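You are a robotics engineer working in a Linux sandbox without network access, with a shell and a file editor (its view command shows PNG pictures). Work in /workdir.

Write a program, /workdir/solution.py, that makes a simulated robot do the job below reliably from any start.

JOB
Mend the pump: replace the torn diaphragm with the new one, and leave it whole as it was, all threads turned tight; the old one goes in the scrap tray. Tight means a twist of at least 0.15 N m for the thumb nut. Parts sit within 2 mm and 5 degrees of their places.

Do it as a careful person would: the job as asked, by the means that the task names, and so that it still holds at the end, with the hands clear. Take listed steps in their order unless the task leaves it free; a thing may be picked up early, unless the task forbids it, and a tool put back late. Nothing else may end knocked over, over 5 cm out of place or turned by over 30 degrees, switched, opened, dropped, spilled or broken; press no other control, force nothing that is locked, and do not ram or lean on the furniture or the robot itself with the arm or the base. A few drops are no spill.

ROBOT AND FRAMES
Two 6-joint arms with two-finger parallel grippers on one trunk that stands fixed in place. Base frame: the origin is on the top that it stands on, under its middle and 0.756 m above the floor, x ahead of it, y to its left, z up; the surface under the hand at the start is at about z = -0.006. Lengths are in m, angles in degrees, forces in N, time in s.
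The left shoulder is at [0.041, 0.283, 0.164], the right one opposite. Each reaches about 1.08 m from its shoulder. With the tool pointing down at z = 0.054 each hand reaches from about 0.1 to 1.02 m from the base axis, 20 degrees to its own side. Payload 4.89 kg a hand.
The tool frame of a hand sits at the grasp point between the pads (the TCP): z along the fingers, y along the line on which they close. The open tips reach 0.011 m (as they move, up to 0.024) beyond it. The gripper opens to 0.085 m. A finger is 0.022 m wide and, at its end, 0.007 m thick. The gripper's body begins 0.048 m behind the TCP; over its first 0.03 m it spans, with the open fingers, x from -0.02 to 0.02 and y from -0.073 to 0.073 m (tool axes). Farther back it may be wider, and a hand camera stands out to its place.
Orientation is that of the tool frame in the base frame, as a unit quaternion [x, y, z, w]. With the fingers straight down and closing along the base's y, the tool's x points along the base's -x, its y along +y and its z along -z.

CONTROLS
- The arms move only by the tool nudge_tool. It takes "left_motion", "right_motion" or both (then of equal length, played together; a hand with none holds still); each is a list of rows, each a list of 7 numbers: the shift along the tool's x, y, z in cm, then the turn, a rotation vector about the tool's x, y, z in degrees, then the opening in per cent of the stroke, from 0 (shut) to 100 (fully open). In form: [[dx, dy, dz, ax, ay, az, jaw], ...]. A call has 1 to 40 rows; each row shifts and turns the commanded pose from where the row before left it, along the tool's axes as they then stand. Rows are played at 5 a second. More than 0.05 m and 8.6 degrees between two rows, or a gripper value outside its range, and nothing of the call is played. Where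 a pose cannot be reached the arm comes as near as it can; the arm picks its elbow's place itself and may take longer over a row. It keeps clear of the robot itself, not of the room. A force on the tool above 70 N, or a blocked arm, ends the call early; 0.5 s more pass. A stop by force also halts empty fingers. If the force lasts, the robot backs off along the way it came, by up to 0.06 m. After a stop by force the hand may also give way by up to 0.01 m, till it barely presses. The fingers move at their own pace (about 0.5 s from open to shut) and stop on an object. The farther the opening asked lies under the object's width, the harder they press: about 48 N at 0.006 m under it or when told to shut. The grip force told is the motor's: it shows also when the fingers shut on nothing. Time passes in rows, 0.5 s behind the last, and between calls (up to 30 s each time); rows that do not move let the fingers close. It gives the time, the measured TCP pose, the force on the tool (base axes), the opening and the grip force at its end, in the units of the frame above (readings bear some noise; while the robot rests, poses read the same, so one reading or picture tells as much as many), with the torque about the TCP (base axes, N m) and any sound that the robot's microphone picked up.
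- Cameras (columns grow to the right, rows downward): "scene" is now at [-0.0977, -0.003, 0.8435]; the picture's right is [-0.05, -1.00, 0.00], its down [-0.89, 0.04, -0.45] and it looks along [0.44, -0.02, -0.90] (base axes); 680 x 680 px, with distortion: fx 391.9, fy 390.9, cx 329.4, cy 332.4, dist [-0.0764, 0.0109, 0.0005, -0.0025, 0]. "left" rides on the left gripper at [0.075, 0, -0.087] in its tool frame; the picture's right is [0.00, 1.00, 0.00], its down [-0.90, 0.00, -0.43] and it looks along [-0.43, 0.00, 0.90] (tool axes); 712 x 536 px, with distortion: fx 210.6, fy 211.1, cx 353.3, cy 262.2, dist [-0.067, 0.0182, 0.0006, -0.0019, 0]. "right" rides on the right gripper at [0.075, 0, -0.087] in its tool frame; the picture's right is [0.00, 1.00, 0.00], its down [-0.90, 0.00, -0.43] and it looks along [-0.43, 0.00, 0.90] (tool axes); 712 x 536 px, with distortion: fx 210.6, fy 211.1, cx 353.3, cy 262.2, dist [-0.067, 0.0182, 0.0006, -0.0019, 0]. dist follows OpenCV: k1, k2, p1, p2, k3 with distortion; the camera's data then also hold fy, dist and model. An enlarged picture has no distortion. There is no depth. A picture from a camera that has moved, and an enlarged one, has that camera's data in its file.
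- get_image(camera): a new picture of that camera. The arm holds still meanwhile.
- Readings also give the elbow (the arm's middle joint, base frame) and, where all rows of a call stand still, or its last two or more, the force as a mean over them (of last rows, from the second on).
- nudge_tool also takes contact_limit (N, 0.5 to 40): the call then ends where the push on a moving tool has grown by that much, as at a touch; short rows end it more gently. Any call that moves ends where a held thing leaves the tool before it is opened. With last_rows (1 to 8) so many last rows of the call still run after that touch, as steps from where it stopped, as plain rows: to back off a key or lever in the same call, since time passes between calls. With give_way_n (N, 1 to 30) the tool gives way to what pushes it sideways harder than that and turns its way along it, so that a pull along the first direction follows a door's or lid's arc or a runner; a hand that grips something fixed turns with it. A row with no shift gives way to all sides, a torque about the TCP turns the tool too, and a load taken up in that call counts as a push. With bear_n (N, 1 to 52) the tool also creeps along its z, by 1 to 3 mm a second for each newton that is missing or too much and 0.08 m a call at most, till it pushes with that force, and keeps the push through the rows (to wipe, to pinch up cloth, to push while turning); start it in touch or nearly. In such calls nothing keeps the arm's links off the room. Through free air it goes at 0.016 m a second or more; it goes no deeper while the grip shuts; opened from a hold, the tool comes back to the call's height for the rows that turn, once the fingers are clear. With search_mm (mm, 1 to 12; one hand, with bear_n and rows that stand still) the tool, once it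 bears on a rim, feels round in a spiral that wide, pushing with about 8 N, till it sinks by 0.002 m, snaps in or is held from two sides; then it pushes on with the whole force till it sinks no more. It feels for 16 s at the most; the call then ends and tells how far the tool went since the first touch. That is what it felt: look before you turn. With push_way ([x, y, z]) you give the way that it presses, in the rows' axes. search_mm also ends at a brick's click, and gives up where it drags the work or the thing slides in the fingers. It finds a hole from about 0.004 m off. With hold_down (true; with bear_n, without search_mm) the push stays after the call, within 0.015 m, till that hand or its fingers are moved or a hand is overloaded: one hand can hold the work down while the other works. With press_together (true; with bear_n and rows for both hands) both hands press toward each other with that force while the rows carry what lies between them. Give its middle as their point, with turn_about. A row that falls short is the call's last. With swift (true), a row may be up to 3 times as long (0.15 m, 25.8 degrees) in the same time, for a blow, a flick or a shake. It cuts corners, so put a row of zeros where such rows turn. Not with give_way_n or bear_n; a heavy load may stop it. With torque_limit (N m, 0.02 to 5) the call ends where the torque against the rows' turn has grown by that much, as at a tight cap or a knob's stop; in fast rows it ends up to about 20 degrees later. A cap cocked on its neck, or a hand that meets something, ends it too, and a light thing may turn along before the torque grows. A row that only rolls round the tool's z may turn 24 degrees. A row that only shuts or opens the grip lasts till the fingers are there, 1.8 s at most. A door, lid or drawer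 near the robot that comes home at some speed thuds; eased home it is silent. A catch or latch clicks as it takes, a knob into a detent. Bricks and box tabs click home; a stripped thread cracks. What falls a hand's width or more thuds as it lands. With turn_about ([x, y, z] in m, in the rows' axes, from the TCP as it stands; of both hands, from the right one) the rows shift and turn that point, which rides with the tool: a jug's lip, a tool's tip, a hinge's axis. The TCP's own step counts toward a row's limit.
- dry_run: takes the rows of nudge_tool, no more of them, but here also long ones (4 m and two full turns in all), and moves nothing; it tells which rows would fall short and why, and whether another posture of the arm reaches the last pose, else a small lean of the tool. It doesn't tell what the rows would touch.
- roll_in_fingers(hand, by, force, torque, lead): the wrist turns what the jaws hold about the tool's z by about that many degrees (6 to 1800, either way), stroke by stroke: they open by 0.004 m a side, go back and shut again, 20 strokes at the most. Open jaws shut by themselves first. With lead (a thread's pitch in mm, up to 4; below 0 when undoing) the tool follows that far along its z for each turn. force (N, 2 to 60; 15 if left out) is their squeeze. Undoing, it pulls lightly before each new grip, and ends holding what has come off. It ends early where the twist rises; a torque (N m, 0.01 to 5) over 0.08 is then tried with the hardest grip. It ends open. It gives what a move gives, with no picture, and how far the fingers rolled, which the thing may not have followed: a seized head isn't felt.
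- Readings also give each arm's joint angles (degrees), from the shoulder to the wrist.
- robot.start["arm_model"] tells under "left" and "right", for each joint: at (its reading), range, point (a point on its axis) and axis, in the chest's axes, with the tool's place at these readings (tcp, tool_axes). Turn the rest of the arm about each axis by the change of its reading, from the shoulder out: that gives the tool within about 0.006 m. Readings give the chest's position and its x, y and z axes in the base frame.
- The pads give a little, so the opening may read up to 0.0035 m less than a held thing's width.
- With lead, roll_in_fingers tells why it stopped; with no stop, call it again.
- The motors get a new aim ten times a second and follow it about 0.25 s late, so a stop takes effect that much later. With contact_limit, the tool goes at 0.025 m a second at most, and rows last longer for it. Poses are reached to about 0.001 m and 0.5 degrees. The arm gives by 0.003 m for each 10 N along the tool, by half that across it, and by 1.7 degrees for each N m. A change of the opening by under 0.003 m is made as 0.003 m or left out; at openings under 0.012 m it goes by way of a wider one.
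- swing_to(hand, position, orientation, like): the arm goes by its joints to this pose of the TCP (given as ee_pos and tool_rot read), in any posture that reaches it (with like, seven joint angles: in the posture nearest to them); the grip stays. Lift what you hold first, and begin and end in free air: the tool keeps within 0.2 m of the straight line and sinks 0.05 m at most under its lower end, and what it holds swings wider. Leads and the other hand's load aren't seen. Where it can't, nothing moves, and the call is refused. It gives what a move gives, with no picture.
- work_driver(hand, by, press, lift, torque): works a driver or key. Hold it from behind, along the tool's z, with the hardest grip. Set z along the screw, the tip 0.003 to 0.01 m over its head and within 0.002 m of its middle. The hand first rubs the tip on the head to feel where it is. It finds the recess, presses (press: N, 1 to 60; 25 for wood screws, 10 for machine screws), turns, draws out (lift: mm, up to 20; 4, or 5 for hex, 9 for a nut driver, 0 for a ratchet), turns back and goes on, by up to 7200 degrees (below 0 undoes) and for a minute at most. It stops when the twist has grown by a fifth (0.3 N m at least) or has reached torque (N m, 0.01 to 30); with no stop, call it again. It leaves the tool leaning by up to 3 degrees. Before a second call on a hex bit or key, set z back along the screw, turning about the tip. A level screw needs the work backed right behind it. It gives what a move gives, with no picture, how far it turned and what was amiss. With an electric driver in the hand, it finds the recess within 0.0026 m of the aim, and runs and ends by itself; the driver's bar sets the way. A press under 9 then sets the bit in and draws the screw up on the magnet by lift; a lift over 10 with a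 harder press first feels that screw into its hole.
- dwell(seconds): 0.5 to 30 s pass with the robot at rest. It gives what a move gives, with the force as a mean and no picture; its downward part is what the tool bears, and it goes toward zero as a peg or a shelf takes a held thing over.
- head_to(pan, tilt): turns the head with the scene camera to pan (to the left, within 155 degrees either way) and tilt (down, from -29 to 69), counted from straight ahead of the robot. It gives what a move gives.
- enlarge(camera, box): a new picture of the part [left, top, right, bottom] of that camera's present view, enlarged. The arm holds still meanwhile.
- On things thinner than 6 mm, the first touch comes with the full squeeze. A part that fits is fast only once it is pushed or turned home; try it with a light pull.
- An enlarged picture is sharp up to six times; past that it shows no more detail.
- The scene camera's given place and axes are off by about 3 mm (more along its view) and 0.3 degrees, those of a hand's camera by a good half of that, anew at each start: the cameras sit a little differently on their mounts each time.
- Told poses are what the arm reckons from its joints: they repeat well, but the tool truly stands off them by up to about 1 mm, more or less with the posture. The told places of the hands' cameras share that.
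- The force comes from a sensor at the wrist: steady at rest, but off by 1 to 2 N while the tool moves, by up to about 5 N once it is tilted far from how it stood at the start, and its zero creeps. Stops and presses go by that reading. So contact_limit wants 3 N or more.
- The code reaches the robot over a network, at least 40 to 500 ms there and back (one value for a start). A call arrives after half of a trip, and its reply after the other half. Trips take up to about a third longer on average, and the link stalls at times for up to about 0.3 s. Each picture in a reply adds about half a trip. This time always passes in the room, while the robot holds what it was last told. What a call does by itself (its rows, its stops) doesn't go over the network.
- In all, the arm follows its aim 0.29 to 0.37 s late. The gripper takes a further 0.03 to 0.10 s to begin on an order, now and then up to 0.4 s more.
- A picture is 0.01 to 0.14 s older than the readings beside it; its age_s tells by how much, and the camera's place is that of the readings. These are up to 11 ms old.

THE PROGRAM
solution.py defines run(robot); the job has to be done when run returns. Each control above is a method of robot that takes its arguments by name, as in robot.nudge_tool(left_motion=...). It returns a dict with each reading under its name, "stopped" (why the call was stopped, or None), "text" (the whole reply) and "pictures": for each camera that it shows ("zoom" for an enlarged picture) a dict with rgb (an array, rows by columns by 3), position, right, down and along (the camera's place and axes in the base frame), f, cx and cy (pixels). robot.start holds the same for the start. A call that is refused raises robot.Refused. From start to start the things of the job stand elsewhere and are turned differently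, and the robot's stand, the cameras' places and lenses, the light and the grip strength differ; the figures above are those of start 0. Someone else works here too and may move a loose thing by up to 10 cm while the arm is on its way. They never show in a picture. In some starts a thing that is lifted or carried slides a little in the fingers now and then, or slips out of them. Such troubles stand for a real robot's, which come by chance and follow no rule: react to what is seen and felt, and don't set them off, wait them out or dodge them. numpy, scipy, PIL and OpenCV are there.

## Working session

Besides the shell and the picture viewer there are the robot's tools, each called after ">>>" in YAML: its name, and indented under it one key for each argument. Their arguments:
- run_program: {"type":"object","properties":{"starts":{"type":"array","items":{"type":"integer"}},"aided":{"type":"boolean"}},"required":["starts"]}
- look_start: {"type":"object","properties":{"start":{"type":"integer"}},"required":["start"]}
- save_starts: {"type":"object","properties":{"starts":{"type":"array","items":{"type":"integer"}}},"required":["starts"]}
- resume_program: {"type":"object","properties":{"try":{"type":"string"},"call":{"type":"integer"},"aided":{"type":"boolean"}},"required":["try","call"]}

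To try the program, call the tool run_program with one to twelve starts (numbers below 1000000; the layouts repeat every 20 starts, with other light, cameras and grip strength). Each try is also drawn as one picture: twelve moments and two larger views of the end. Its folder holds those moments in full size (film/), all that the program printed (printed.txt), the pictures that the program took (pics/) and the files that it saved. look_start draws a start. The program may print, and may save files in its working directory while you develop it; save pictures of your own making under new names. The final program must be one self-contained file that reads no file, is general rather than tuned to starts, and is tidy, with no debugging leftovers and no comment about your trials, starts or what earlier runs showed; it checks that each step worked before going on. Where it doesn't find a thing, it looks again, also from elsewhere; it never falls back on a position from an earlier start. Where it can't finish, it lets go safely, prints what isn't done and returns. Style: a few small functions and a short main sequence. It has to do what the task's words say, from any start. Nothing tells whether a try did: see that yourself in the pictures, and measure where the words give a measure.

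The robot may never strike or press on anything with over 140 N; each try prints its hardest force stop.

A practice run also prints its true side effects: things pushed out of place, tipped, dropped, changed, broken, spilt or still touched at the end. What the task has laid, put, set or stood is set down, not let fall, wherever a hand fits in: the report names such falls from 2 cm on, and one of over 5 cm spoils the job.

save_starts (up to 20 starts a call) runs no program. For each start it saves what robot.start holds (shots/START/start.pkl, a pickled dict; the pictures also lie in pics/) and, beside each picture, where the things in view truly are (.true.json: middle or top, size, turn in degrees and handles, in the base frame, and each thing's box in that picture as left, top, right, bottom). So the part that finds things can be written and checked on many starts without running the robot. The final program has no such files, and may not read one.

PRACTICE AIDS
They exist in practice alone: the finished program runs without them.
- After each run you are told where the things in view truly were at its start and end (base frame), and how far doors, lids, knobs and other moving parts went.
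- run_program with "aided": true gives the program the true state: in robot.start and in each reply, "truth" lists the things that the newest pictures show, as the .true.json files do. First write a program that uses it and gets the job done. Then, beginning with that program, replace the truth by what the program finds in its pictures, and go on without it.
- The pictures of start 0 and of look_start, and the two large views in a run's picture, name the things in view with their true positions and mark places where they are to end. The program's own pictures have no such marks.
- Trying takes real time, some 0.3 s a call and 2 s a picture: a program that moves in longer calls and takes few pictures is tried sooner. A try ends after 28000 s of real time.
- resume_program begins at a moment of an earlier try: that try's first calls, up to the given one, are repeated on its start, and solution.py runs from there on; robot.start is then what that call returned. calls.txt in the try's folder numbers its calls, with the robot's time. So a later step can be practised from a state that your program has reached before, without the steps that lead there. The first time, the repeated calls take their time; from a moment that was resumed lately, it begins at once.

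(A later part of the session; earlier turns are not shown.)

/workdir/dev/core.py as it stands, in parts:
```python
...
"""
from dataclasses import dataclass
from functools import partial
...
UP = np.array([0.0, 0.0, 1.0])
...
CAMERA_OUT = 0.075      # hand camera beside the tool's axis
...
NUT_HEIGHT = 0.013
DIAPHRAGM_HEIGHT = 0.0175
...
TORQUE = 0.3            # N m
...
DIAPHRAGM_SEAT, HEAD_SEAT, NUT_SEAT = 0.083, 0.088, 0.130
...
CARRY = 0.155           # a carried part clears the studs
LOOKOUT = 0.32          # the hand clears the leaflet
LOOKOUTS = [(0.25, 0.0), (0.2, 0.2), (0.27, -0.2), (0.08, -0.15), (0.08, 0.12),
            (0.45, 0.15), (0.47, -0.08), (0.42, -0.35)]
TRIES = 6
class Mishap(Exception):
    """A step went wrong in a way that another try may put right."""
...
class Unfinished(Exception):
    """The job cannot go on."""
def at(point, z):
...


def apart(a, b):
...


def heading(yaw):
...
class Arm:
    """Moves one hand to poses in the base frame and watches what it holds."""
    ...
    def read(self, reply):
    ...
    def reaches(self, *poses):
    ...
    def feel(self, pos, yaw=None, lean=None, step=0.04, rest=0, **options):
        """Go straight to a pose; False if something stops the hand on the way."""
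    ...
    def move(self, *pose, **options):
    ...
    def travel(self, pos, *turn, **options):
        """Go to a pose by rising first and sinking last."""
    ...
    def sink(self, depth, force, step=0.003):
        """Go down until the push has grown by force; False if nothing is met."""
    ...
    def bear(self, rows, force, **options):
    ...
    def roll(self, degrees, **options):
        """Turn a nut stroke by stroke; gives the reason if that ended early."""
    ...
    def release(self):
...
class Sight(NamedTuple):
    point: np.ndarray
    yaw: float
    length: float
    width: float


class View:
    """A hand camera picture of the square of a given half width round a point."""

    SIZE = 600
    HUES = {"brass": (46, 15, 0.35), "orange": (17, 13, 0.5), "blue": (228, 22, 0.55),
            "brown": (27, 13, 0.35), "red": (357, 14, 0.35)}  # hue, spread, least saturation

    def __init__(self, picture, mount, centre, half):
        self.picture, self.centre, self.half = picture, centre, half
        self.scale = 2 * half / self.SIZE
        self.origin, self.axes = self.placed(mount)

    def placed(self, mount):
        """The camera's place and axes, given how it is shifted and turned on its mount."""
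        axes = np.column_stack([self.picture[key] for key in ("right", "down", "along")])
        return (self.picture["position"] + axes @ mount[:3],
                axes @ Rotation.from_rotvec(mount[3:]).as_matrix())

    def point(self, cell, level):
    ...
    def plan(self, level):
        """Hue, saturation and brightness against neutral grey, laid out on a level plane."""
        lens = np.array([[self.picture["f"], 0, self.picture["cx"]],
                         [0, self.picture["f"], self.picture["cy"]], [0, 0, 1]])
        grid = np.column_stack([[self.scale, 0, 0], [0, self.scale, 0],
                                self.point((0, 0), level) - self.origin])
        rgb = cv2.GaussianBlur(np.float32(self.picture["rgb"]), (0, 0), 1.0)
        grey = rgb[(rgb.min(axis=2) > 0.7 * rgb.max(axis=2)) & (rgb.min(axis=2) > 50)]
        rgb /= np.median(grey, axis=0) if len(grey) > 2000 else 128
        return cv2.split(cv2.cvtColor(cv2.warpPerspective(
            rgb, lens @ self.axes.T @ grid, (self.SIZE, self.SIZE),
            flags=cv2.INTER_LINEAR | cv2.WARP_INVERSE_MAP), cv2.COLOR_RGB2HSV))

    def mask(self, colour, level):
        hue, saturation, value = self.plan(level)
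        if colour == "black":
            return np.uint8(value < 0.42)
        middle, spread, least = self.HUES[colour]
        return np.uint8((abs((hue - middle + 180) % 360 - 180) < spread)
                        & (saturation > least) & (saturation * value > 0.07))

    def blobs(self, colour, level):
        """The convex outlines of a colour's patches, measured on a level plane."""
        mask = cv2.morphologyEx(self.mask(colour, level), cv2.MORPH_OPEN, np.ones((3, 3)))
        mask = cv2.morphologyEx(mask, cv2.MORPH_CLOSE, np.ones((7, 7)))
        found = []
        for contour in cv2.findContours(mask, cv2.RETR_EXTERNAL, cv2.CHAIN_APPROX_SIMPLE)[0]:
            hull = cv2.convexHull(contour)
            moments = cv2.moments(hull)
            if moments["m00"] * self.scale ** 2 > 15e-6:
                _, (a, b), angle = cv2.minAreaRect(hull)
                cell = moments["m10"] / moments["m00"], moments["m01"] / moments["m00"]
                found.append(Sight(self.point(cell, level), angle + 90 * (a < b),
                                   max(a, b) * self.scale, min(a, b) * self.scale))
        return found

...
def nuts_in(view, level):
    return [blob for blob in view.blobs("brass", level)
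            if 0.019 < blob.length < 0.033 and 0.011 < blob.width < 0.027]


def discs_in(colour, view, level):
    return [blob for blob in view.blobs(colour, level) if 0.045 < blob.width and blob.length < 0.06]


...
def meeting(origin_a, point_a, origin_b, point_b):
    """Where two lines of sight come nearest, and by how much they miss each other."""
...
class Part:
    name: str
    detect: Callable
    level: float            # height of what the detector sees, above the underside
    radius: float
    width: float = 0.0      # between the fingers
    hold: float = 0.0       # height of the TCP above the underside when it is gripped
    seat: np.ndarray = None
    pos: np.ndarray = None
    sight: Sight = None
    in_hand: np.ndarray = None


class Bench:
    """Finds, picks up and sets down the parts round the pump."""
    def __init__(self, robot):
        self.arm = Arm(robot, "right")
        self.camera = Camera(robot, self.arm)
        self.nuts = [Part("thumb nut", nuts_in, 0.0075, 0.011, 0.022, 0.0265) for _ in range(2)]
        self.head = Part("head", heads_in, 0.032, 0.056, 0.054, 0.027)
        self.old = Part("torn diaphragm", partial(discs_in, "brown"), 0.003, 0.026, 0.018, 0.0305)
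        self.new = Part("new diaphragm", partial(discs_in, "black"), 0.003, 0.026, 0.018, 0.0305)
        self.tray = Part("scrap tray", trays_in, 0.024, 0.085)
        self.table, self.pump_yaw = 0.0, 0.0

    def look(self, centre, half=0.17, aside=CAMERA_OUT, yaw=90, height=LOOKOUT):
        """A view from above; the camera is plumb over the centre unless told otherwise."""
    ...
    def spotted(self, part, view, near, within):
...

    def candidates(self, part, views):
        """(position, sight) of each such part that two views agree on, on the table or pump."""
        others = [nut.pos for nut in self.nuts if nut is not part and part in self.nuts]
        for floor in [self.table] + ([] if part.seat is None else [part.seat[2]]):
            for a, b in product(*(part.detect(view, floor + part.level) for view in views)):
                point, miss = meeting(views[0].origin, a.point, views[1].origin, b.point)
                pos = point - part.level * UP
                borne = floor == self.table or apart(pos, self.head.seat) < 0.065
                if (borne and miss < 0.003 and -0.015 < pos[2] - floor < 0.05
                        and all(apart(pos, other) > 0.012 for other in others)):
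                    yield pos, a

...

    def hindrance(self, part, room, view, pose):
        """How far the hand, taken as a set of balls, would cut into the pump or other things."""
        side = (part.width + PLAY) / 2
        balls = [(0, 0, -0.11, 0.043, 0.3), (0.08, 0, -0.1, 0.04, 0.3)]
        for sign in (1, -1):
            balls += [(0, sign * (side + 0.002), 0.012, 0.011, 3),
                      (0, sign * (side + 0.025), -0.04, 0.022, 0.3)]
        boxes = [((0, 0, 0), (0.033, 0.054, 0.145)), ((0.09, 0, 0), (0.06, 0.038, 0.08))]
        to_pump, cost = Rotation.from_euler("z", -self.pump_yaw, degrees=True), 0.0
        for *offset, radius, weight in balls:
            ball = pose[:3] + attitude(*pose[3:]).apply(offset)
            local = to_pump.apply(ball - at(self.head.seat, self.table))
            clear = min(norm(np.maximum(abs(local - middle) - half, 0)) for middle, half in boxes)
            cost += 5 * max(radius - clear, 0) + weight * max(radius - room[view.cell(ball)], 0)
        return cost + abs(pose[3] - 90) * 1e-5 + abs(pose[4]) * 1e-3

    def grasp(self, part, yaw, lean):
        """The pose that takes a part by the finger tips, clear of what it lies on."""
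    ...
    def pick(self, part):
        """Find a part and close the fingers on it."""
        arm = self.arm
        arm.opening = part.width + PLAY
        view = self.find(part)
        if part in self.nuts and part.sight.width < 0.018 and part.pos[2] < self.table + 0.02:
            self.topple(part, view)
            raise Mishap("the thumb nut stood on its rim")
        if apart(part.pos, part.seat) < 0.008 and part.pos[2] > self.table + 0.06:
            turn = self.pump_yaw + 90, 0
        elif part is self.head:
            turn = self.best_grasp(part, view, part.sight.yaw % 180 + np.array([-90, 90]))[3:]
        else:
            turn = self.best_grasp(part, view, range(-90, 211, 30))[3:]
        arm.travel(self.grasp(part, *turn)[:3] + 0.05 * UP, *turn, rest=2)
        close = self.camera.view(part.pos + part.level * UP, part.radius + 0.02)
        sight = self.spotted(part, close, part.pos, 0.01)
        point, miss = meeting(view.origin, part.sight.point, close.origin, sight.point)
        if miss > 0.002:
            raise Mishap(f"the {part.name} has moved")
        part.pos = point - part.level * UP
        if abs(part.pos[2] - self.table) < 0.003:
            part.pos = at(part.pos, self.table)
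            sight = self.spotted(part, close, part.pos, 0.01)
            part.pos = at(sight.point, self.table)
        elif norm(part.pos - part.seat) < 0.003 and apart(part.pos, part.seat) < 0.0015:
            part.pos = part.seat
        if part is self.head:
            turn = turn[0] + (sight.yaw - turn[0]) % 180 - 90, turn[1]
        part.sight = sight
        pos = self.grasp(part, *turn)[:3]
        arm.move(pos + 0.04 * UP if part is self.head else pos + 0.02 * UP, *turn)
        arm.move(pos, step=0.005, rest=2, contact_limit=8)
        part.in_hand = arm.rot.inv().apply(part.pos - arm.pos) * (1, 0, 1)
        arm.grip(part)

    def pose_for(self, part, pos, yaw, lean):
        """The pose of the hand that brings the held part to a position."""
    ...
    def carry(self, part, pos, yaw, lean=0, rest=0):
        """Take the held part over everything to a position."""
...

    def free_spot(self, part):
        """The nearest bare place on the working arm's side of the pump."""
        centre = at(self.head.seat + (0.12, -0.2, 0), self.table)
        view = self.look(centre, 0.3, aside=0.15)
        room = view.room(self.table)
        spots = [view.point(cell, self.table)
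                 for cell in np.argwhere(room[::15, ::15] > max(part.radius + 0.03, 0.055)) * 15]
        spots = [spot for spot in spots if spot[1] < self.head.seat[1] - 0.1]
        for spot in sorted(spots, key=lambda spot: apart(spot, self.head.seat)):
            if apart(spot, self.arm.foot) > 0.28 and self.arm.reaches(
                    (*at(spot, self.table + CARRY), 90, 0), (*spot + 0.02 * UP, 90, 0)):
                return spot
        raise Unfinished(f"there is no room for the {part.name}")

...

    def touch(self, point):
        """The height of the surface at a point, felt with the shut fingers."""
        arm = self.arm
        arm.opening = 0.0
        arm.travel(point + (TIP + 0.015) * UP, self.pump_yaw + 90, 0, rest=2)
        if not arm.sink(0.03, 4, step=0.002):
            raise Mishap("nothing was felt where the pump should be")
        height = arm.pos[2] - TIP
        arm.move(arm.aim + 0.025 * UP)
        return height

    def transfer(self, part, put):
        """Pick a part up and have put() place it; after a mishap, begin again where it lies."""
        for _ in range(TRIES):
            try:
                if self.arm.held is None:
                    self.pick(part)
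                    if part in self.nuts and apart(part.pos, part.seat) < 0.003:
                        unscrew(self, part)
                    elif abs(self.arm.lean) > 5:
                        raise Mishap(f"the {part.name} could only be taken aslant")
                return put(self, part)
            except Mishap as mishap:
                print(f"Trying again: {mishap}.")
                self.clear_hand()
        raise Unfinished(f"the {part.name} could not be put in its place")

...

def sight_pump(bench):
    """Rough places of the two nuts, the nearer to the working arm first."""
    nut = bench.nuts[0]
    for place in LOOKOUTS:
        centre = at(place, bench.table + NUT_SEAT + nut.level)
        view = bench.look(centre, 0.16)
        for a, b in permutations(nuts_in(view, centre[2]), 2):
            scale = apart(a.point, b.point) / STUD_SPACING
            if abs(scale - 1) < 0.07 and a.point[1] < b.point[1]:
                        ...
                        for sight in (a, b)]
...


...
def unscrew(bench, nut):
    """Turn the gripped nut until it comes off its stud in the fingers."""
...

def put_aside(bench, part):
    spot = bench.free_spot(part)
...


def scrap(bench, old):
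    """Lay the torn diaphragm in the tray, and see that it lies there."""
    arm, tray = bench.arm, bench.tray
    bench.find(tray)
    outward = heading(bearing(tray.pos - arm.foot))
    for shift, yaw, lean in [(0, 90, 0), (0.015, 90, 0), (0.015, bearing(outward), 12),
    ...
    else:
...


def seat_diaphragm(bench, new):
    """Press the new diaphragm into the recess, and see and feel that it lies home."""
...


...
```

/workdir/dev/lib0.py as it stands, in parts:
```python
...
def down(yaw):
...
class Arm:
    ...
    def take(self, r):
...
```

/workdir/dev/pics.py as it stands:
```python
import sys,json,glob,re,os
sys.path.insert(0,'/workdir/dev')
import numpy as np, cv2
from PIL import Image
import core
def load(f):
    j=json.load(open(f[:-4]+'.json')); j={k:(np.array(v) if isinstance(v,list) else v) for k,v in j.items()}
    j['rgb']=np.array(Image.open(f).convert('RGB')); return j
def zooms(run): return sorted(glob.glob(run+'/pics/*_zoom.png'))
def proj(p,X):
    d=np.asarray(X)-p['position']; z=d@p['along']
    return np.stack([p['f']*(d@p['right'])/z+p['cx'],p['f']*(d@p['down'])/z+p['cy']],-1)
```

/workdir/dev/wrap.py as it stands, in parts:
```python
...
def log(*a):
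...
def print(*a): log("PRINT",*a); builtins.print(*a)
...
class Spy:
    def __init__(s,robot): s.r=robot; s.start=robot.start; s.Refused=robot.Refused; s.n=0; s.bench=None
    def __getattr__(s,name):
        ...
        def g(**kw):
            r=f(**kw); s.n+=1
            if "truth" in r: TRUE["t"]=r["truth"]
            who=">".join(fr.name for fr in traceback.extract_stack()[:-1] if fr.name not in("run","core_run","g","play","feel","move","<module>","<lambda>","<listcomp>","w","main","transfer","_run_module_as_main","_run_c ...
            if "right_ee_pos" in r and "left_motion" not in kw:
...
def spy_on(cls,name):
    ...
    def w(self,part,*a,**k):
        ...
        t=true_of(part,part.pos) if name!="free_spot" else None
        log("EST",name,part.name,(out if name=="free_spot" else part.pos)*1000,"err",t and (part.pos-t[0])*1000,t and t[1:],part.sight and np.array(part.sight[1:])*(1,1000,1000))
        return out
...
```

View /tmp/m.png

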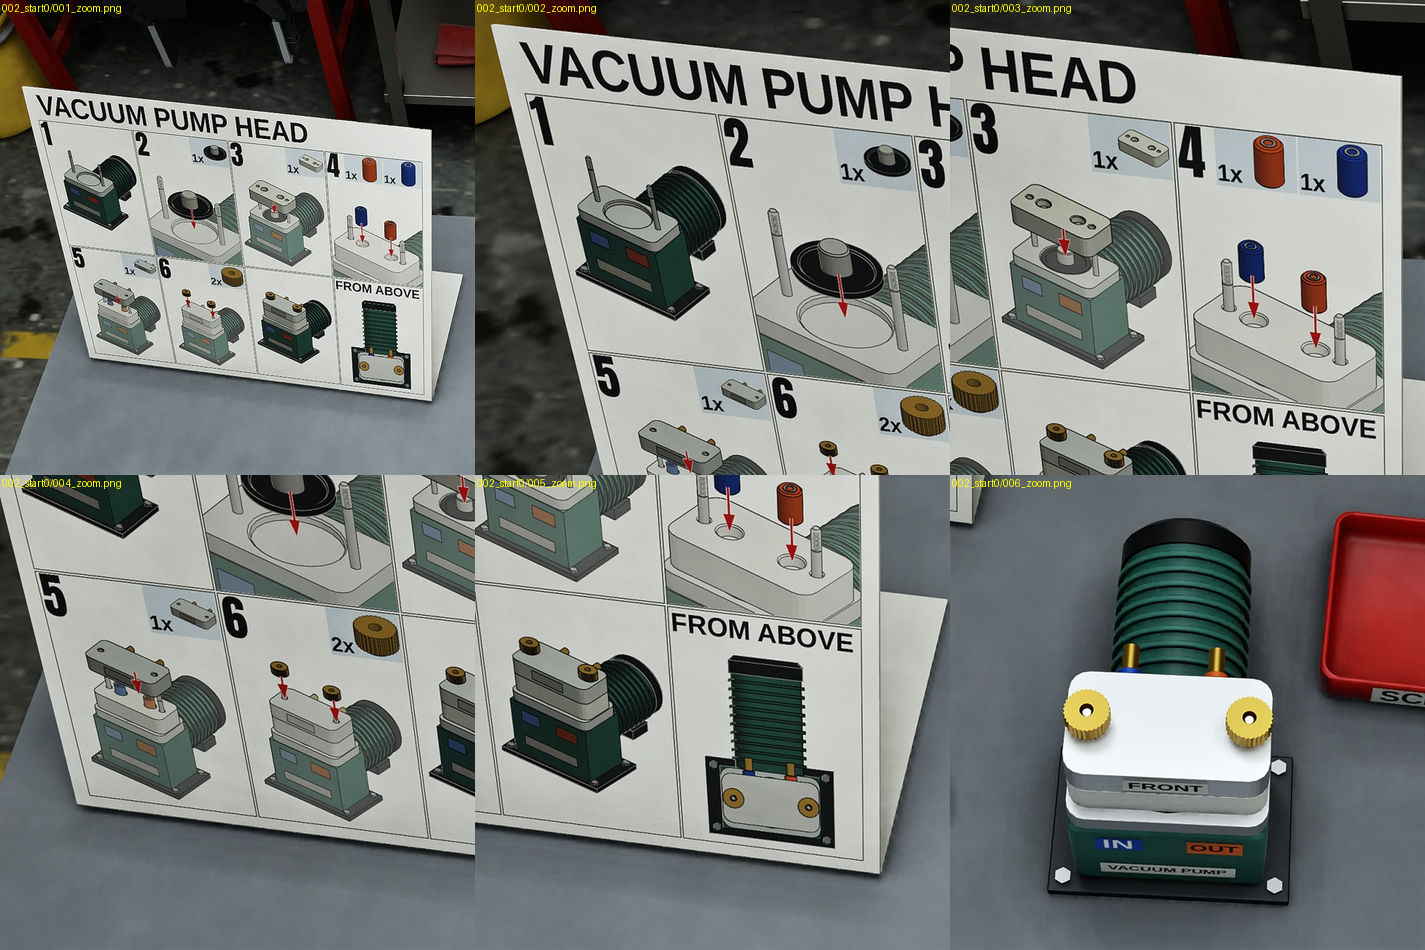

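```bash
cd /workdir && cp dev/core.py dev/core_v1.py && python - <<'EOF'
p='dev/core.py'; s=open(p).read()
def rep(a,b):
    global s
    assert s.count(a)==1,(s.count(a),a)
    s=s.replace(a,b)
def between(a,b,new):
    global s
    i=s.index(a); j=s.index(b,i) if b else len(s)
    s=s[:i]+new+s[j:]
rep('"brass": (46, 15, 0.35)','"brass": (50, 17, 0.35)')
rep('''        self.origin, self.axes = self.placed(mount)

''','''        self.origin, self.axes = self.placed(mount)
        rgb = cv2.GaussianBlur(np.float32(picture["rgb"]), (0, 0), 1.0)
        greys = rgb[(rgb.min(axis=2) > 0.7 * rgb.max(axis=2)) & (rgb.min(axis=2) > 50)]
        grey = np.median(greys, axis=0) if len(greys) > 2000 else np.float32([128] * 3)
        self.white = 255 / grey.max()
        self.rgb = np.minimum(rgb / grey, self.white)

''')
between('''        rgb = cv2.GaussianBlur(np.float32(self.picture["rgb"])''','''        return cv2.split(''','')
rep('''            rgb, lens @''','''            self.rgb, lens @''')
rep('''        middle, spread, least = self.HUES[colour]
''','''        middle, spread, least = self.HUES[colour]
        least = np.where(value > 0.9 * self.white, least / 2.5, least)  # glare bleaches colours
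''')
rep('0.019 < blob.length < 0.033 and 0.011','0.018 < blob.length < 0.033 and 0.011')
between('''    def candidates(self''','''    def hindrance(''','''    def locate(self, part, place):
        """Look for a part from two sides of a place; gives the plumb view if it is found."""
        try:
            views = [self.look(at(place, self.table), aside=aside) for aside in (CAMERA_OUT, 0)]
        except OutOfReach:
            return None
        twins = [nut for nut in self.nuts if part in self.nuts and nut is not part]
        found = []
        for floor in [self.table] + ([] if part.seat is None else [part.seat[2]]):
            for a, b in product(*(part.detect(view, floor + part.level) for view in views)):
                point, miss = meeting(views[0].origin, a.point, views[1].origin, b.point)
                pos = point - part.level * UP
                if (miss < 0.003 and -0.015 < pos[2] - floor < 0.05
                        and (floor == self.table or apart(pos, self.head.seat) < 0.065)
                        and all(apart(pos, twin.pos) > 0.012 for twin in twins)):
                    found.append((pos, a))
        if not found:
            return None
        part.pos, part.sight = min(found, key=lambda one: apart(one[0], place))
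        return views[0]

    def find(self, part):
        """Look for a part where it was last, then all over the table; gives a view of it."""
        for place in ([] if part.pos is None else [part.pos]) + LOOKOUTS:
            view = self.locate(part, place)
            if view:
                return view if apart(part.pos, place) < 0.03 else self.locate(part, part.pos) or view
        raise Unfinished(f"the {part.name} was not found")

''')
rep('''        if part in self.nuts and part.sight.width < 0.018 and part.pos[2] < self.table + 0.02:''',
'''        on_rim = part in self.nuts and part.sight.width < 0.78 * part.sight.length
        if on_rim and part.pos[2] < self.table + 0.02:''')
rep('''        if abs(part.pos[2] - self.table) < 0.003:
            part.pos = at(part.pos, self.table)
            sight = self.spotted(part, close, part.pos, 0.01)
''','''        if part.pos[2] < self.table + 0.003:
            sight = self.spotted(part, close, at(part.pos, self.table), 0.01)
''')
between('''    def free_spot(''','''    def touch(''','''    def free_spot(self, part, yaw, lean):
        """A roomy place near the pump, on the working arm's side, to set a part down."""
        pump = self.head.seat
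        view = self.look(at(pump + (0.14, -0.22, 0), self.table), 0.3, aside=0.15)
        room = view.room(self.table) - part.radius
        spots = [(view.point(cell, self.table), min(room[tuple(cell)], 0.09))
                 for cell in np.argwhere(room[::15, ::15] > 0.04) * 15]
        for spot, _ in sorted(spots, key=lambda one: apart(one[0], pump) - 4 * one[1]):
            pose = self.grasp(replace(part, pos=spot), yaw, lean)
            if (spot[1] < pump[1] - 0.1 and apart(spot, self.arm.foot) > 0.32
                    and self.arm.reaches((*pose[:3] + CARRY * UP, yaw, lean), pose)):
                return spot
        raise Unfinished(f"there is no room for the {part.name}")

    def lay(self, part, spot, yaw, lean):
        """Set the held part down at a spot."""
        arm = self.arm
        self.carry(part, spot + 0.04 * UP, yaw, lean)
        if not arm.sink(0.07, 8 if part is self.head else 4, step=0.004):
            raise Mishap(f"nothing bears the {part.name}")
        early = arm.pos[2] - self.pose_for(part, spot, yaw, lean)[2]
        if early > 0.011 + part.radius * abs(np.radians(lean)):
            part.in_hand[2] += early  # in case it has only slid down in the fingers
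            raise Mishap(f"something is in the way of the {part.name}")
        part.pos = spot
        arm.release()
        arm.move(arm.aim + 0.05 * UP)

''')
between('''    def transfer(''','''def sight_pump(''','''    def confirm_top(self, part, height):
        """Feel that a fitted part stands no higher than it should."""
        top = part.seat + height * UP
        if abs(self.touch(top) - top[2]) > 0.0012:
            raise Mishap(f"the {part.name} is not down on its seat")

    def clear_hand(self):
        """Set down whatever the hand holds, and raise it."""
        arm, part = self.arm, self.arm.held
        if part:
            self.lay(part, self.free_spot(part, 90, part.lean), 90, part.lean)
        arm.move(at(arm.aim, self.table + LOOKOUT))


# ---------------------------------------------------------------------------- the steps

def park_left_arm(bench):
    """Swing the idle arm out to its side, which turns its shoulder away from the work."""
    arm = bench.idle_arm
    for yaw in (20, 55, 90, 125):
        arm.travel(at(arm.foot + 0.55 * heading(yaw), 0.42), yaw, 0)


''')
rep('''        self.arm = Arm(robot, "right")
''','''        self.arm, self.idle_arm = Arm(robot, "right"), Arm(robot, "left")
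''')
rep('from dataclasses import dataclass','from dataclasses import dataclass, replace')
rep('''    in_hand: np.ndarray = None
''','''    in_hand: np.ndarray = None  # its position in the tool's frame while it is held ...
    lean: float = 0.0           # ... and the lean of the hand that took it
''')
rep('''        part.sight = sight
        pos = self''','''        part.sight, part.lean = sight, turn[1]
        pos = self''')
between('''def put_aside(''','''    arm, tray = bench''','''def take(bench, part):
    """Get a part upright into the hand, unscrewing it if it is a nut on its stud."""
    bench.pick(part)
    if part.lean:
        raise Mishap(f"the {part.name} could only be taken aslant")
    if part in bench.nuts and apart(part.pos, part.seat) < 0.003:
        unscrew(bench, part)


def put_aside(bench, part):
    spot = bench.free_spot(part, bench.pump_yaw + 90, 0)
    take(bench, part)
    bench.lay(part, spot, bench.pump_yaw + 90, 0)


def scrap(bench, old):
    """Lay the torn diaphragm in the tray, and see that it lies there."""
''')
rep('''    bench.find(tray)
    outward''','''    take(bench, old)
    bench.find(tray)
    outward''')
between('''def seat_diaphragm(''',None,'''def fit_diaphragm(bench, new):
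    """Press the new diaphragm into the recess, and feel and see that it lies home."""
    arm = bench.arm
    take(bench, new)
    bench.carry(new, new.seat + 0.02 * UP, bench.pump_yaw + 90, rest=2)
    arm.sink(0.03, 5)
    arm.bear([], 15, rest=3, search_mm=3)
    new.pos = new.seat
    arm.release()
    arm.move(arm.aim + 0.03 * UP)
    bench.confirm_top(new, DIAPHRAGM_HEIGHT)
    bench.spotted(new, bench.look(new.seat, 0.045, height=0.2), new.seat, 0.0015)


def fit_head(bench, head):
    """Lower the head over the studs the way round that it came off, and feel that it is down."""
    arm = bench.arm
    take(bench, head)
    side = np.sign(np.sin(np.radians(arm.yaw - head.sight.yaw)))
    bench.carry(head, at(head.seat, bench.table + CARRY), bench.pump_yaw + 90 * side, rest=2)
    home = head.seat[2] + head.in_hand[2]
    for _ in range(4):
        arm.sink(arm.aim[2] - home + 0.009, 10, step=0.004)
        if arm.pos[2] < home + 0.015:
            break
        arm.bear([], 12, rest=3, search_mm=4)
    else:
        raise Mishap("the head does not go over the studs")
    head.pos = head.seat
    arm.release()
    arm.move(arm.aim + 0.06 * UP)
    bench.confirm_top(head, NUT_SEAT - HEAD_SEAT)


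def start_thread(bench, nut):
    """Set a nut on its stud and turn it, without letting go, until a light pull finds it fast."""
    arm = bench.arm
    bench.carry(nut, at(nut.seat, bench.table + CARRY), 190, rest=2)
    arm.sink(0.025, 4, step=0.002)
    arm.bear([], 8, rest=3, search_mm=3)
    arm.bear([[0, 0, 0, 0, 0, 8]] * 32, 5, turn_about=[float(v) for v in nut.in_hand])
    if arm.feel(arm.aim + 0.009 * UP, step=0.0006, contact_limit=11):
        raise Mishap("the thumb nut has not caught its thread")
    nut.pos = nut.seat
    arm.release()


def fit_nut(bench, nut):
    """Start a nut, run it down and tighten it, with the finger tips clear of the cover."""
    arm = bench.arm
    take(bench, nut)
    start_thread(bench, nut)
    for _ in range(6):
        arm.move(nut.seat + (nut.hold + 0.003) * UP, 150, 0, rest=2)
        if "torque asked" in arm.roll(1440, torque=TORQUE):
            break
    else:
        raise Mishap("the thumb nut does not get tight")
    arm.move(arm.aim + 0.03 * UP)
    bench.confirm_top(nut, NUT_HEIGHT)


def persist(bench, step, *parts):
    """Do a step; after a mishap, begin it again with an empty hand."""
    for _ in range(TRIES):
        try:
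            bench.clear_hand()
            return step(bench, *parts)
        except Mishap as mishap:
            print(f"Trying again: {mishap}.")
    raise Unfinished(f"{TRIES} tries failed")


def run(robot):
    bench = Bench(robot)
    first, second = bench.nuts
    steps = [
        ("move the left arm aside", park_left_arm),
        ("find the pump, the new diaphragm and the tray", survey),
        ("take the first nut off", put_aside, first),
        ("take the second nut off", put_aside, second),
        ("lift the head off", put_aside, bench.head),
        ("scrap the torn diaphragm", scrap, bench.old),
        ("fit the new diaphragm", fit_diaphragm, bench.new),
        ("put the head back", fit_head, bench.head),
        ("fit and tighten the second nut", fit_nut, second),
        ("fit and tighten the first nut", fit_nut, first),
    ]
    try:
        while steps:
            persist(bench, *steps[0][1:])
            steps.pop(0)
        print("The pump is mended and both nuts are tight.")
    except (Unfinished, robot.Refused) as trouble:
        print(f"Stopped: {trouble}. Not done: {'; '.join(step[0] for step in steps)}.")
    with suppress(Unfinished, robot.Refused):
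        persist(bench, Bench.clear_hand)
''')
rep('from dataclasses import','from contextlib import suppress\nfrom dataclasses import')
open(p,'w').write(s)
EOF
cat > dev/scan.py <<'EOF'
# run all detectors over all wide look pictures of some runs; list detections that match nothing known
from pics import *
np.set_printoptions(precision=1,suppress=True,linewidth=220)
from functools import partial
D={'nut':(core.nuts_in,0.0075),'old':(partial(core.discs_in,'brown'),0.003),'new':(partial(core.discs_in,'black'),0.003),'tray':(core.trays_in,0.024),'head':(core.heads_in,0.032)}
for run in sys.argv[1:]:
    L=open(run+'/log.txt').read()
    m=re.search(r'EST calib.*\[([^\]]*)\]\n',L); table=float(m.group(1).split()[2])/1000-0.1375
    lines=[l for l in L.split('\n') if ' enlarge ' in l]; z=zooms(run)
    seen={k:[] for k in D}
    for l,f in zip(lines,z):
        if 'find>' not in l and 'locate>' not in l: continue
        p=load(f); v=core.View(p,np.zeros(6),core.at(p['position'],table),0.17)
        for k,(d,lv) in D.items():
            for b in d(v,table+lv):
                for c in seen[k]:
                    if core.apart(c[0],b.point)<0.01: c[1].append((b.length,b.width)); break
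                else: seen[k].append((b.point,[(b.length,b.width)],f[-12:-9]))
    print(run)
    for k in D: print('  ',k,'; '.join("(%d,%d)#%s n%d %s-%s"%(*(c[0][:2]*1000),c[2],len(c[1]),np.min(c[1],0)*1000,np.max(c[1],0)*1000) for c in seen[k]))
EOF
python dev/scan.py runs/012_start101 runs/012_start107 runs/012_start110 runs/012_start112 runs/012_start118
```

```text
runs/012_start101
   nut (309,-130)#042 n5 [18.3 11.3]-[19.7 13.1]; (309,-100)#044 n5 [18.1 11.7]-[19.1 12.5]; (268,-121)#047 n1 [31.7 14.7]-[31.7 14.7]; (321,-117)#049 n1 [18.1 11.9]-[18.1 11.9]; (297,-109)#061 n3 [19.3 12.2]-[20.3 12.7]; (311,-72)#098 n2 [18.7 12.1]-[18.9 12.5]; (341,-222)#127 n17 [19.8 18.1]-[24.4 24.4]; (309,-87)#153 n1 [18.9 12.5]-[18.9 12.5]; (304,-146)#153 n1 [19.6 12.4]-[19.6 12.4]; (413,-222)#153 n17 [18.6 14.2]-[24.8 22.7]
   old (322,-371)#195 n6 [53.3 51.6]-[53.3 52.7]
   new (222,39)#042 n13 [49.9 45.3]-[53.3 51. ]
   tray (321,-372)#086 n10 [132.5 112.5]-[133.5 115.9]; (325,-351)#252 n3 [120.8 113.4]-[122.7 113.4]
   head (521,-221)#227 n2 [12.5  7.9]-[13.   7.9]
runs/012_start107
   nut (294,93)#035 n6 [19.3 11.6]-[19.9 12.5]; (320,70)#040 n2 [18.3 11.4]-[18.4 11.5]; (319,101)#042 n2 [18.7 11.5]-[18.9 11.9]; (260,24)#042 n2 [29.5 11.3]-[30.6 12.5]; (298,152)#069 n2 [18.1 11. ]-[18.9 11.3]; (303,129)#091 n3 [19.3 11.6]-[19.6 12.2]; (298,70)#091 n3 [19.3 11.9]-[19.8 12.5]; (243,-34)#119 n18 [22.1 11.9]-[24.4 23.8]; (301,114)#145 n2 [19.3 11.9]-[19.8 12.5]; (297,55)#145 n1 [20.  11.7]-[20.  11.7]; (167,-22)#145 n7 [22. 21.]-[23.8 23.8]
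   old (393,-132)#187 n2 [52.7 52.1]-[52.7 52.7]
   new (483,116)#059 n6 [50.9 50.4]-[51.6 51. ]
   tray (388,-134)#044 n8 [133.  112.8]-[134.8 116. ]; (376,-122)#071 n1 [120.7 100.3]-[120.7 100.3]; (373,-132)#297 n2 [133.6 102.8]-[134.9 103.9]
   head (184,-126)#219 n2 [12.5  7.7]-[13.3  7.9]
runs/012_start110
   nut (231,107)#036 n2 [19.7 12.1]-[19.7 12.1]; (237,48)#036 n2 [19.6 11.9]-[19.8 12.1]; (236,78)#038 n2 [19.4 12.3]-[19.5 12.5]; (250,57)#043 n2 [19.1 11.5]-[19.6 11.6]; (241,94)#045 n1 [30.  13.6]-[30.  13.6]; (250,101)#063 n2 [19.5 11.5]-[19.9 11.9]; (255,43)#063 n2 [19.4 11.4]-[19.5 12.1]; (256,72)#065 n3 [18.5 11.6]-[19.6 12.2]; (199,-73)#091 n17 [22.1 19.3]-[26.4 23.2]; (251,86)#117 n1 [19.7 11.8]-[19.7 11.8]; (256,27)#117 n1 [19.3 11.9]-[19.3 11.9]; (124,-60)#117 n9 [22.1 21.5]-[24.4 23.2]
   old (360,-85)#159 n3 [52.1 47. ]-[52.1 51.6]
   new (76,78)#041 n14 [50.4 50.4]-[53.3 51.6]
   tray (358,-84)#036 n10 [131.9 112.1]-[133.  115.5]
   head (213,-178)#147 n6 [13.3  7.9]-[15.9  9.1]
runs/012_start112
   nut (222,33)#036 n2 [19.3 11.9]-[19.8 11.9]; (220,-24)#036 n2 [20.  11.1]-[20.1 12.2]; (163,88)#038 n2 [32.3 13. ]-[32.3 13.6]; (221,61)#038 n2 [19.8 11.3]-[20.4 11.3]; (267,6)#048 n1 [18.1 11.3]-[18.1 11.3]; (247,46)#072 n2 [19.3 11.3]-[19.3 11.3]; (244,-11)#072 n2 [18.9 11.5]-[19.9 12. ]; (243,17)#075 n2 [19.3 11.3]-[19.3 11.3]; (278,-104)#101 n14 [23.2 22.7]-[24.9 24.4]; (245,31)#127 n1 [19.3 11.3]-[19.3 11.3]; (243,-26)#127 n1 [19.4 11.8]-[19.4 11.8]; (242,2)#129 n1 [18.7 11.9]-[18.7 11.9]; (294,-179)#157 n8 [23.6 22.8]-[25.6 23.8]; (208,16)#260 n1 [21.5 13. ]-[21.5 13. ]
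   old (172,-198)#171 n6 [51.6 51.6]-[52.1 52.1]
   new (133,144)#036 n12 [50.4 48.7]-[51.  50.4]; (272,23)#177 n1 [55.7 47.3]-[55.7 47.3]
   tray (167,-212)#059 n12 [130.9 103.3]-[133.6 114.9]
   head (399,-181)#203 n2 [13.6  7.4]-[13.6  7.9]
runs/012_start118
   nut (210,73)#036 n1 [19.8 11.9]-[19.8 11.9]; (209,15)#036 n1 [19.8 11.9]-[19.8 11.9]; (209,43)#038 n1 [19.8 12.5]-[19.8 12.5]; (229,26)#043 n1 [18.7 11.3]-[18.7 11.3]; (509,216)#063 n1 [18.3 13.6]-[18.3 13.6]
   old 
   new (246,251)#041 n2 [50.5 50.1]-[51.3 50.9]
   tray (314,-112)#036 n3 [130.5 111.1]-[132.5 113.6]; (336,-116)#065 n2 [131.3 111.6]-[132.  112.5]
   head 
```

```bash
cd /workdir && cat > dev/ed.py <<'EOF'
class Ed:
    def __init__(s,p): s.p=p; s.s=open(p).read()
    def rep(s,a,b):
        assert s.s.count(a)==1,(s.s.count(a),a)
        s.s=s.s.replace(a,b)
    def between(s,a,b,new):
        i=s.s.index(a); j=s.s.index(b,i) if b else len(s.s)
        s.s=s.s[:i]+new+s.s[j:]
    def save(s): open(s.p,'w').write(s.s)
EOF
python - <<'EOF'
import sys; sys.path.insert(0,'dev')
from ed import Ed
e=Ed('dev/core.py')
e.rep('least = np.where(value > 0.9 * self.white, least / 2.5, least)  # glare bleaches colours','least *= np.interp(value / self.white, (0.65, 1), (1, 0.4))  # glare bleaches colours')
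e.rep('''    length: float
    width: float
''','''    length: float
    width: float
    fill: float  # the share of length times width that it covers
''')
e.rep('''                                   max(a, b) * self.scale, min(a, b) * self.scale))''','''                                   max(a, b) * self.scale, min(a, b) * self.scale,
                                   cv2.contourArea(contour) / (a * b)))''')
e.save()
EOF
python - <<'EOF'
import sys; sys.path.insert(0,'/workdir/dev')
from pics import *
np.set_printoptions(precision=2,suppress=True,linewidth=220)
for run in sorted(glob.glob('runs/012_*')):
    L=open(run+'/log.txt').read()
    m=re.search(r'EST calib.*\[([^\]]*)\]\n',L); table=float(m.group(1).split()[2])/1000-0.1375
    lines=[l for l in L.split('\n') if ' enlarge ' in l]; z=zooms(run)
    F=[];V=[];N=[]
    for l,f in zip(lines,z):
        if 'find>' not in l: continue
        p=load(f); v=core.View(p,np.zeros(6),core.at(p['position'],table),0.17)
        for b in core.discs_in('black',v,table+0.003):
            F.append(b.fill); val=v.plan(table+0.003)[2]
            V.append(np.percentile([val[v.cell(b.point+0.02*core.heading(a))[::-1]] for a in range(0,360,10)],90))
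        if '101' in run:
            for b in core.nuts_in(v,table+0.0075):
                if b.point[1]<-0.2: N.append("%s:%.0fx%.0f@%.0f"%(f[-12:-9],b.length*1000,b.width*1000,1000*np.abs(b.point-v.centre)[:2].max()))
    print(run[-3:],'fill',np.sort(F)[:3],max(F),'val',np.sort(V)[-3:],*N)
EOF
```

```text
101 fill [0.78 0.78 0.79] 0.8324556541019955 val [0.29 0.29 0.3 ] 127:25x24@153 129:24x22@89 153:25x22@115 153:24x15@163 155:23x21@91 155:23x16@162 171:25x22@113 171:24x15@163 173:20x20@93 173:22x14@163 183:25x22@150 183:24x23@149 195:24x22@152 195:26x22@152 227:24x22@107 229:23x20@106 250:21x21@3 250:23x22@75 252:22x21@72 252:21x21@75 262:20x20@74 262:25x22@148 264:21x21@74 264:25x22@148 279:26x23@141 279:25x23@141 281:22x21@66 281:24x23@129 283:23x22@131 283:24x21@132 287:21x21@2 287:23x21@75 289:21x20@75 289:21x21@74
103 fill [0.78 0.78 0.78] 0.8224305106658047 val [0.23 0.24 0.25]
105 fill [0.36 0.78 0.78] 0.7975634389597273 val [0.22 0.23 0.74]
107 fill [0.78 0.78 0.78] 0.7893388802043504 val [0.24 0.25 0.25]
109 fill [0.78 0.78 0.79] 0.7991110013581924 val [0.23 0.24 0.24]
110 fill [0.78 0.78 0.78] 0.7978776529338327 val [0.24 0.25 0.25]
111 fill [0.78 0.78 0.78] 0.7935990338164252 val [0.22 0.23 0.25]
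112 fill [0.48 0.78 0.78] 0.8060491246407108 val [0.24 0.24 0.7 ]
115 fill [0.41 0.78 0.78] 0.799512987012987 val [0.29 0.31 0.58]
116 fill [0.78 0.78 0.78] 0.7941069919091898 val [0.22 0.22 0.22]
117 fill [0.78 0.79] 0.7867521367521367 val [0.24 0.24]
118 fill [0.78 0.79] 0.7899047552738028 val [0.23 0.23]
```

```bash
cd /workdir && python - <<'EOF'
import sys; sys.path.insert(0,'dev')
from ed import Ed
e=Ed('dev/core.py')
e.rep('''    return [blob for blob in view.blobs(colour, level) if 0.045 < blob.width and blob.length < 0.06]''',
'''    return [blob for blob in view.blobs(colour, level)
            if 0.045 < blob.width and blob.length < 0.06 and blob.fill > 0.65]''')
e.save()
e=Ed('dev/wrap.py')
e.rep('np.array(part.sight[1:])*(1,1000,1000)','np.array(part.sight[1:])*(1,1000,1000,100)')
e.rep('"main","transfer"','"main","persist","take"')
e.rep('''            r=f(**kw); s.n+=1
''','''            held=s.bench and s.bench.arm.held; dropped=False
            if not held: s.fuse=None
            elif DROP and name=="nudge_tool" and len(kw)==1 and any(any(row[:6]) for row in kw["right_motion"]):
                if s.fuse is None: s.fuse=int(s.rng.integers(1,17)) if s.rng.random()<DROP[held.name] and s.drops.get(id(held),0)<4 else 10**6
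                rows=kw["right_motion"]
                if s.fuse<=len(rows):
                    j=rows[0][6]; k=s.fuse; more=(rows[k:]+[[0]*7]*4)[:4]
                    kw={"right_motion":rows[:k]+[list(m[:6])+[j+(15 if i<2 else 0)] for i,m in enumerate(more)]+[[0]*6+[j]]*6}; dropped=True; s.fuse=10**6
                    s.drops[id(held)]=s.drops.get(id(held),0)+1
                s.fuse-=len(rows)
            r=f(**kw); s.n+=1
            if dropped: log("DROP",held.name,"from",np.array(r["right_ee_pos"])*1000,[(t["name"],t["centre"],t["yaw"],t["tilt"]) for t in r.get("truth",[]) if t["name"] in (("valve plate","head cover") if held.name=="head" else (held.name,)) or "valve" in t["name"] and held.name=="head"])
''')
e.rep('s.n=0; s.bench=None','s.n=0; s.bench=None; s.fuse=None; s.drops={}; s.rng=np.random.default_rng(int(robot.start["pictures"]["right"]["rgb"].sum()))')
e.rep('TRUE={}\n','TRUE={}\nDROP=None\n')
e.save()
EOF
cat dev/core.py dev/wrap.py > solution.py; echo 'DROP={"thumb nut":0.6,"head":0.35,"torn diaphragm":0.45,"new diaphragm":0.45}' >> solution.py; python -c "import solution"; python -m pyflakes dev/core.py
```

```text
python3.13: No module named pyflakes
```

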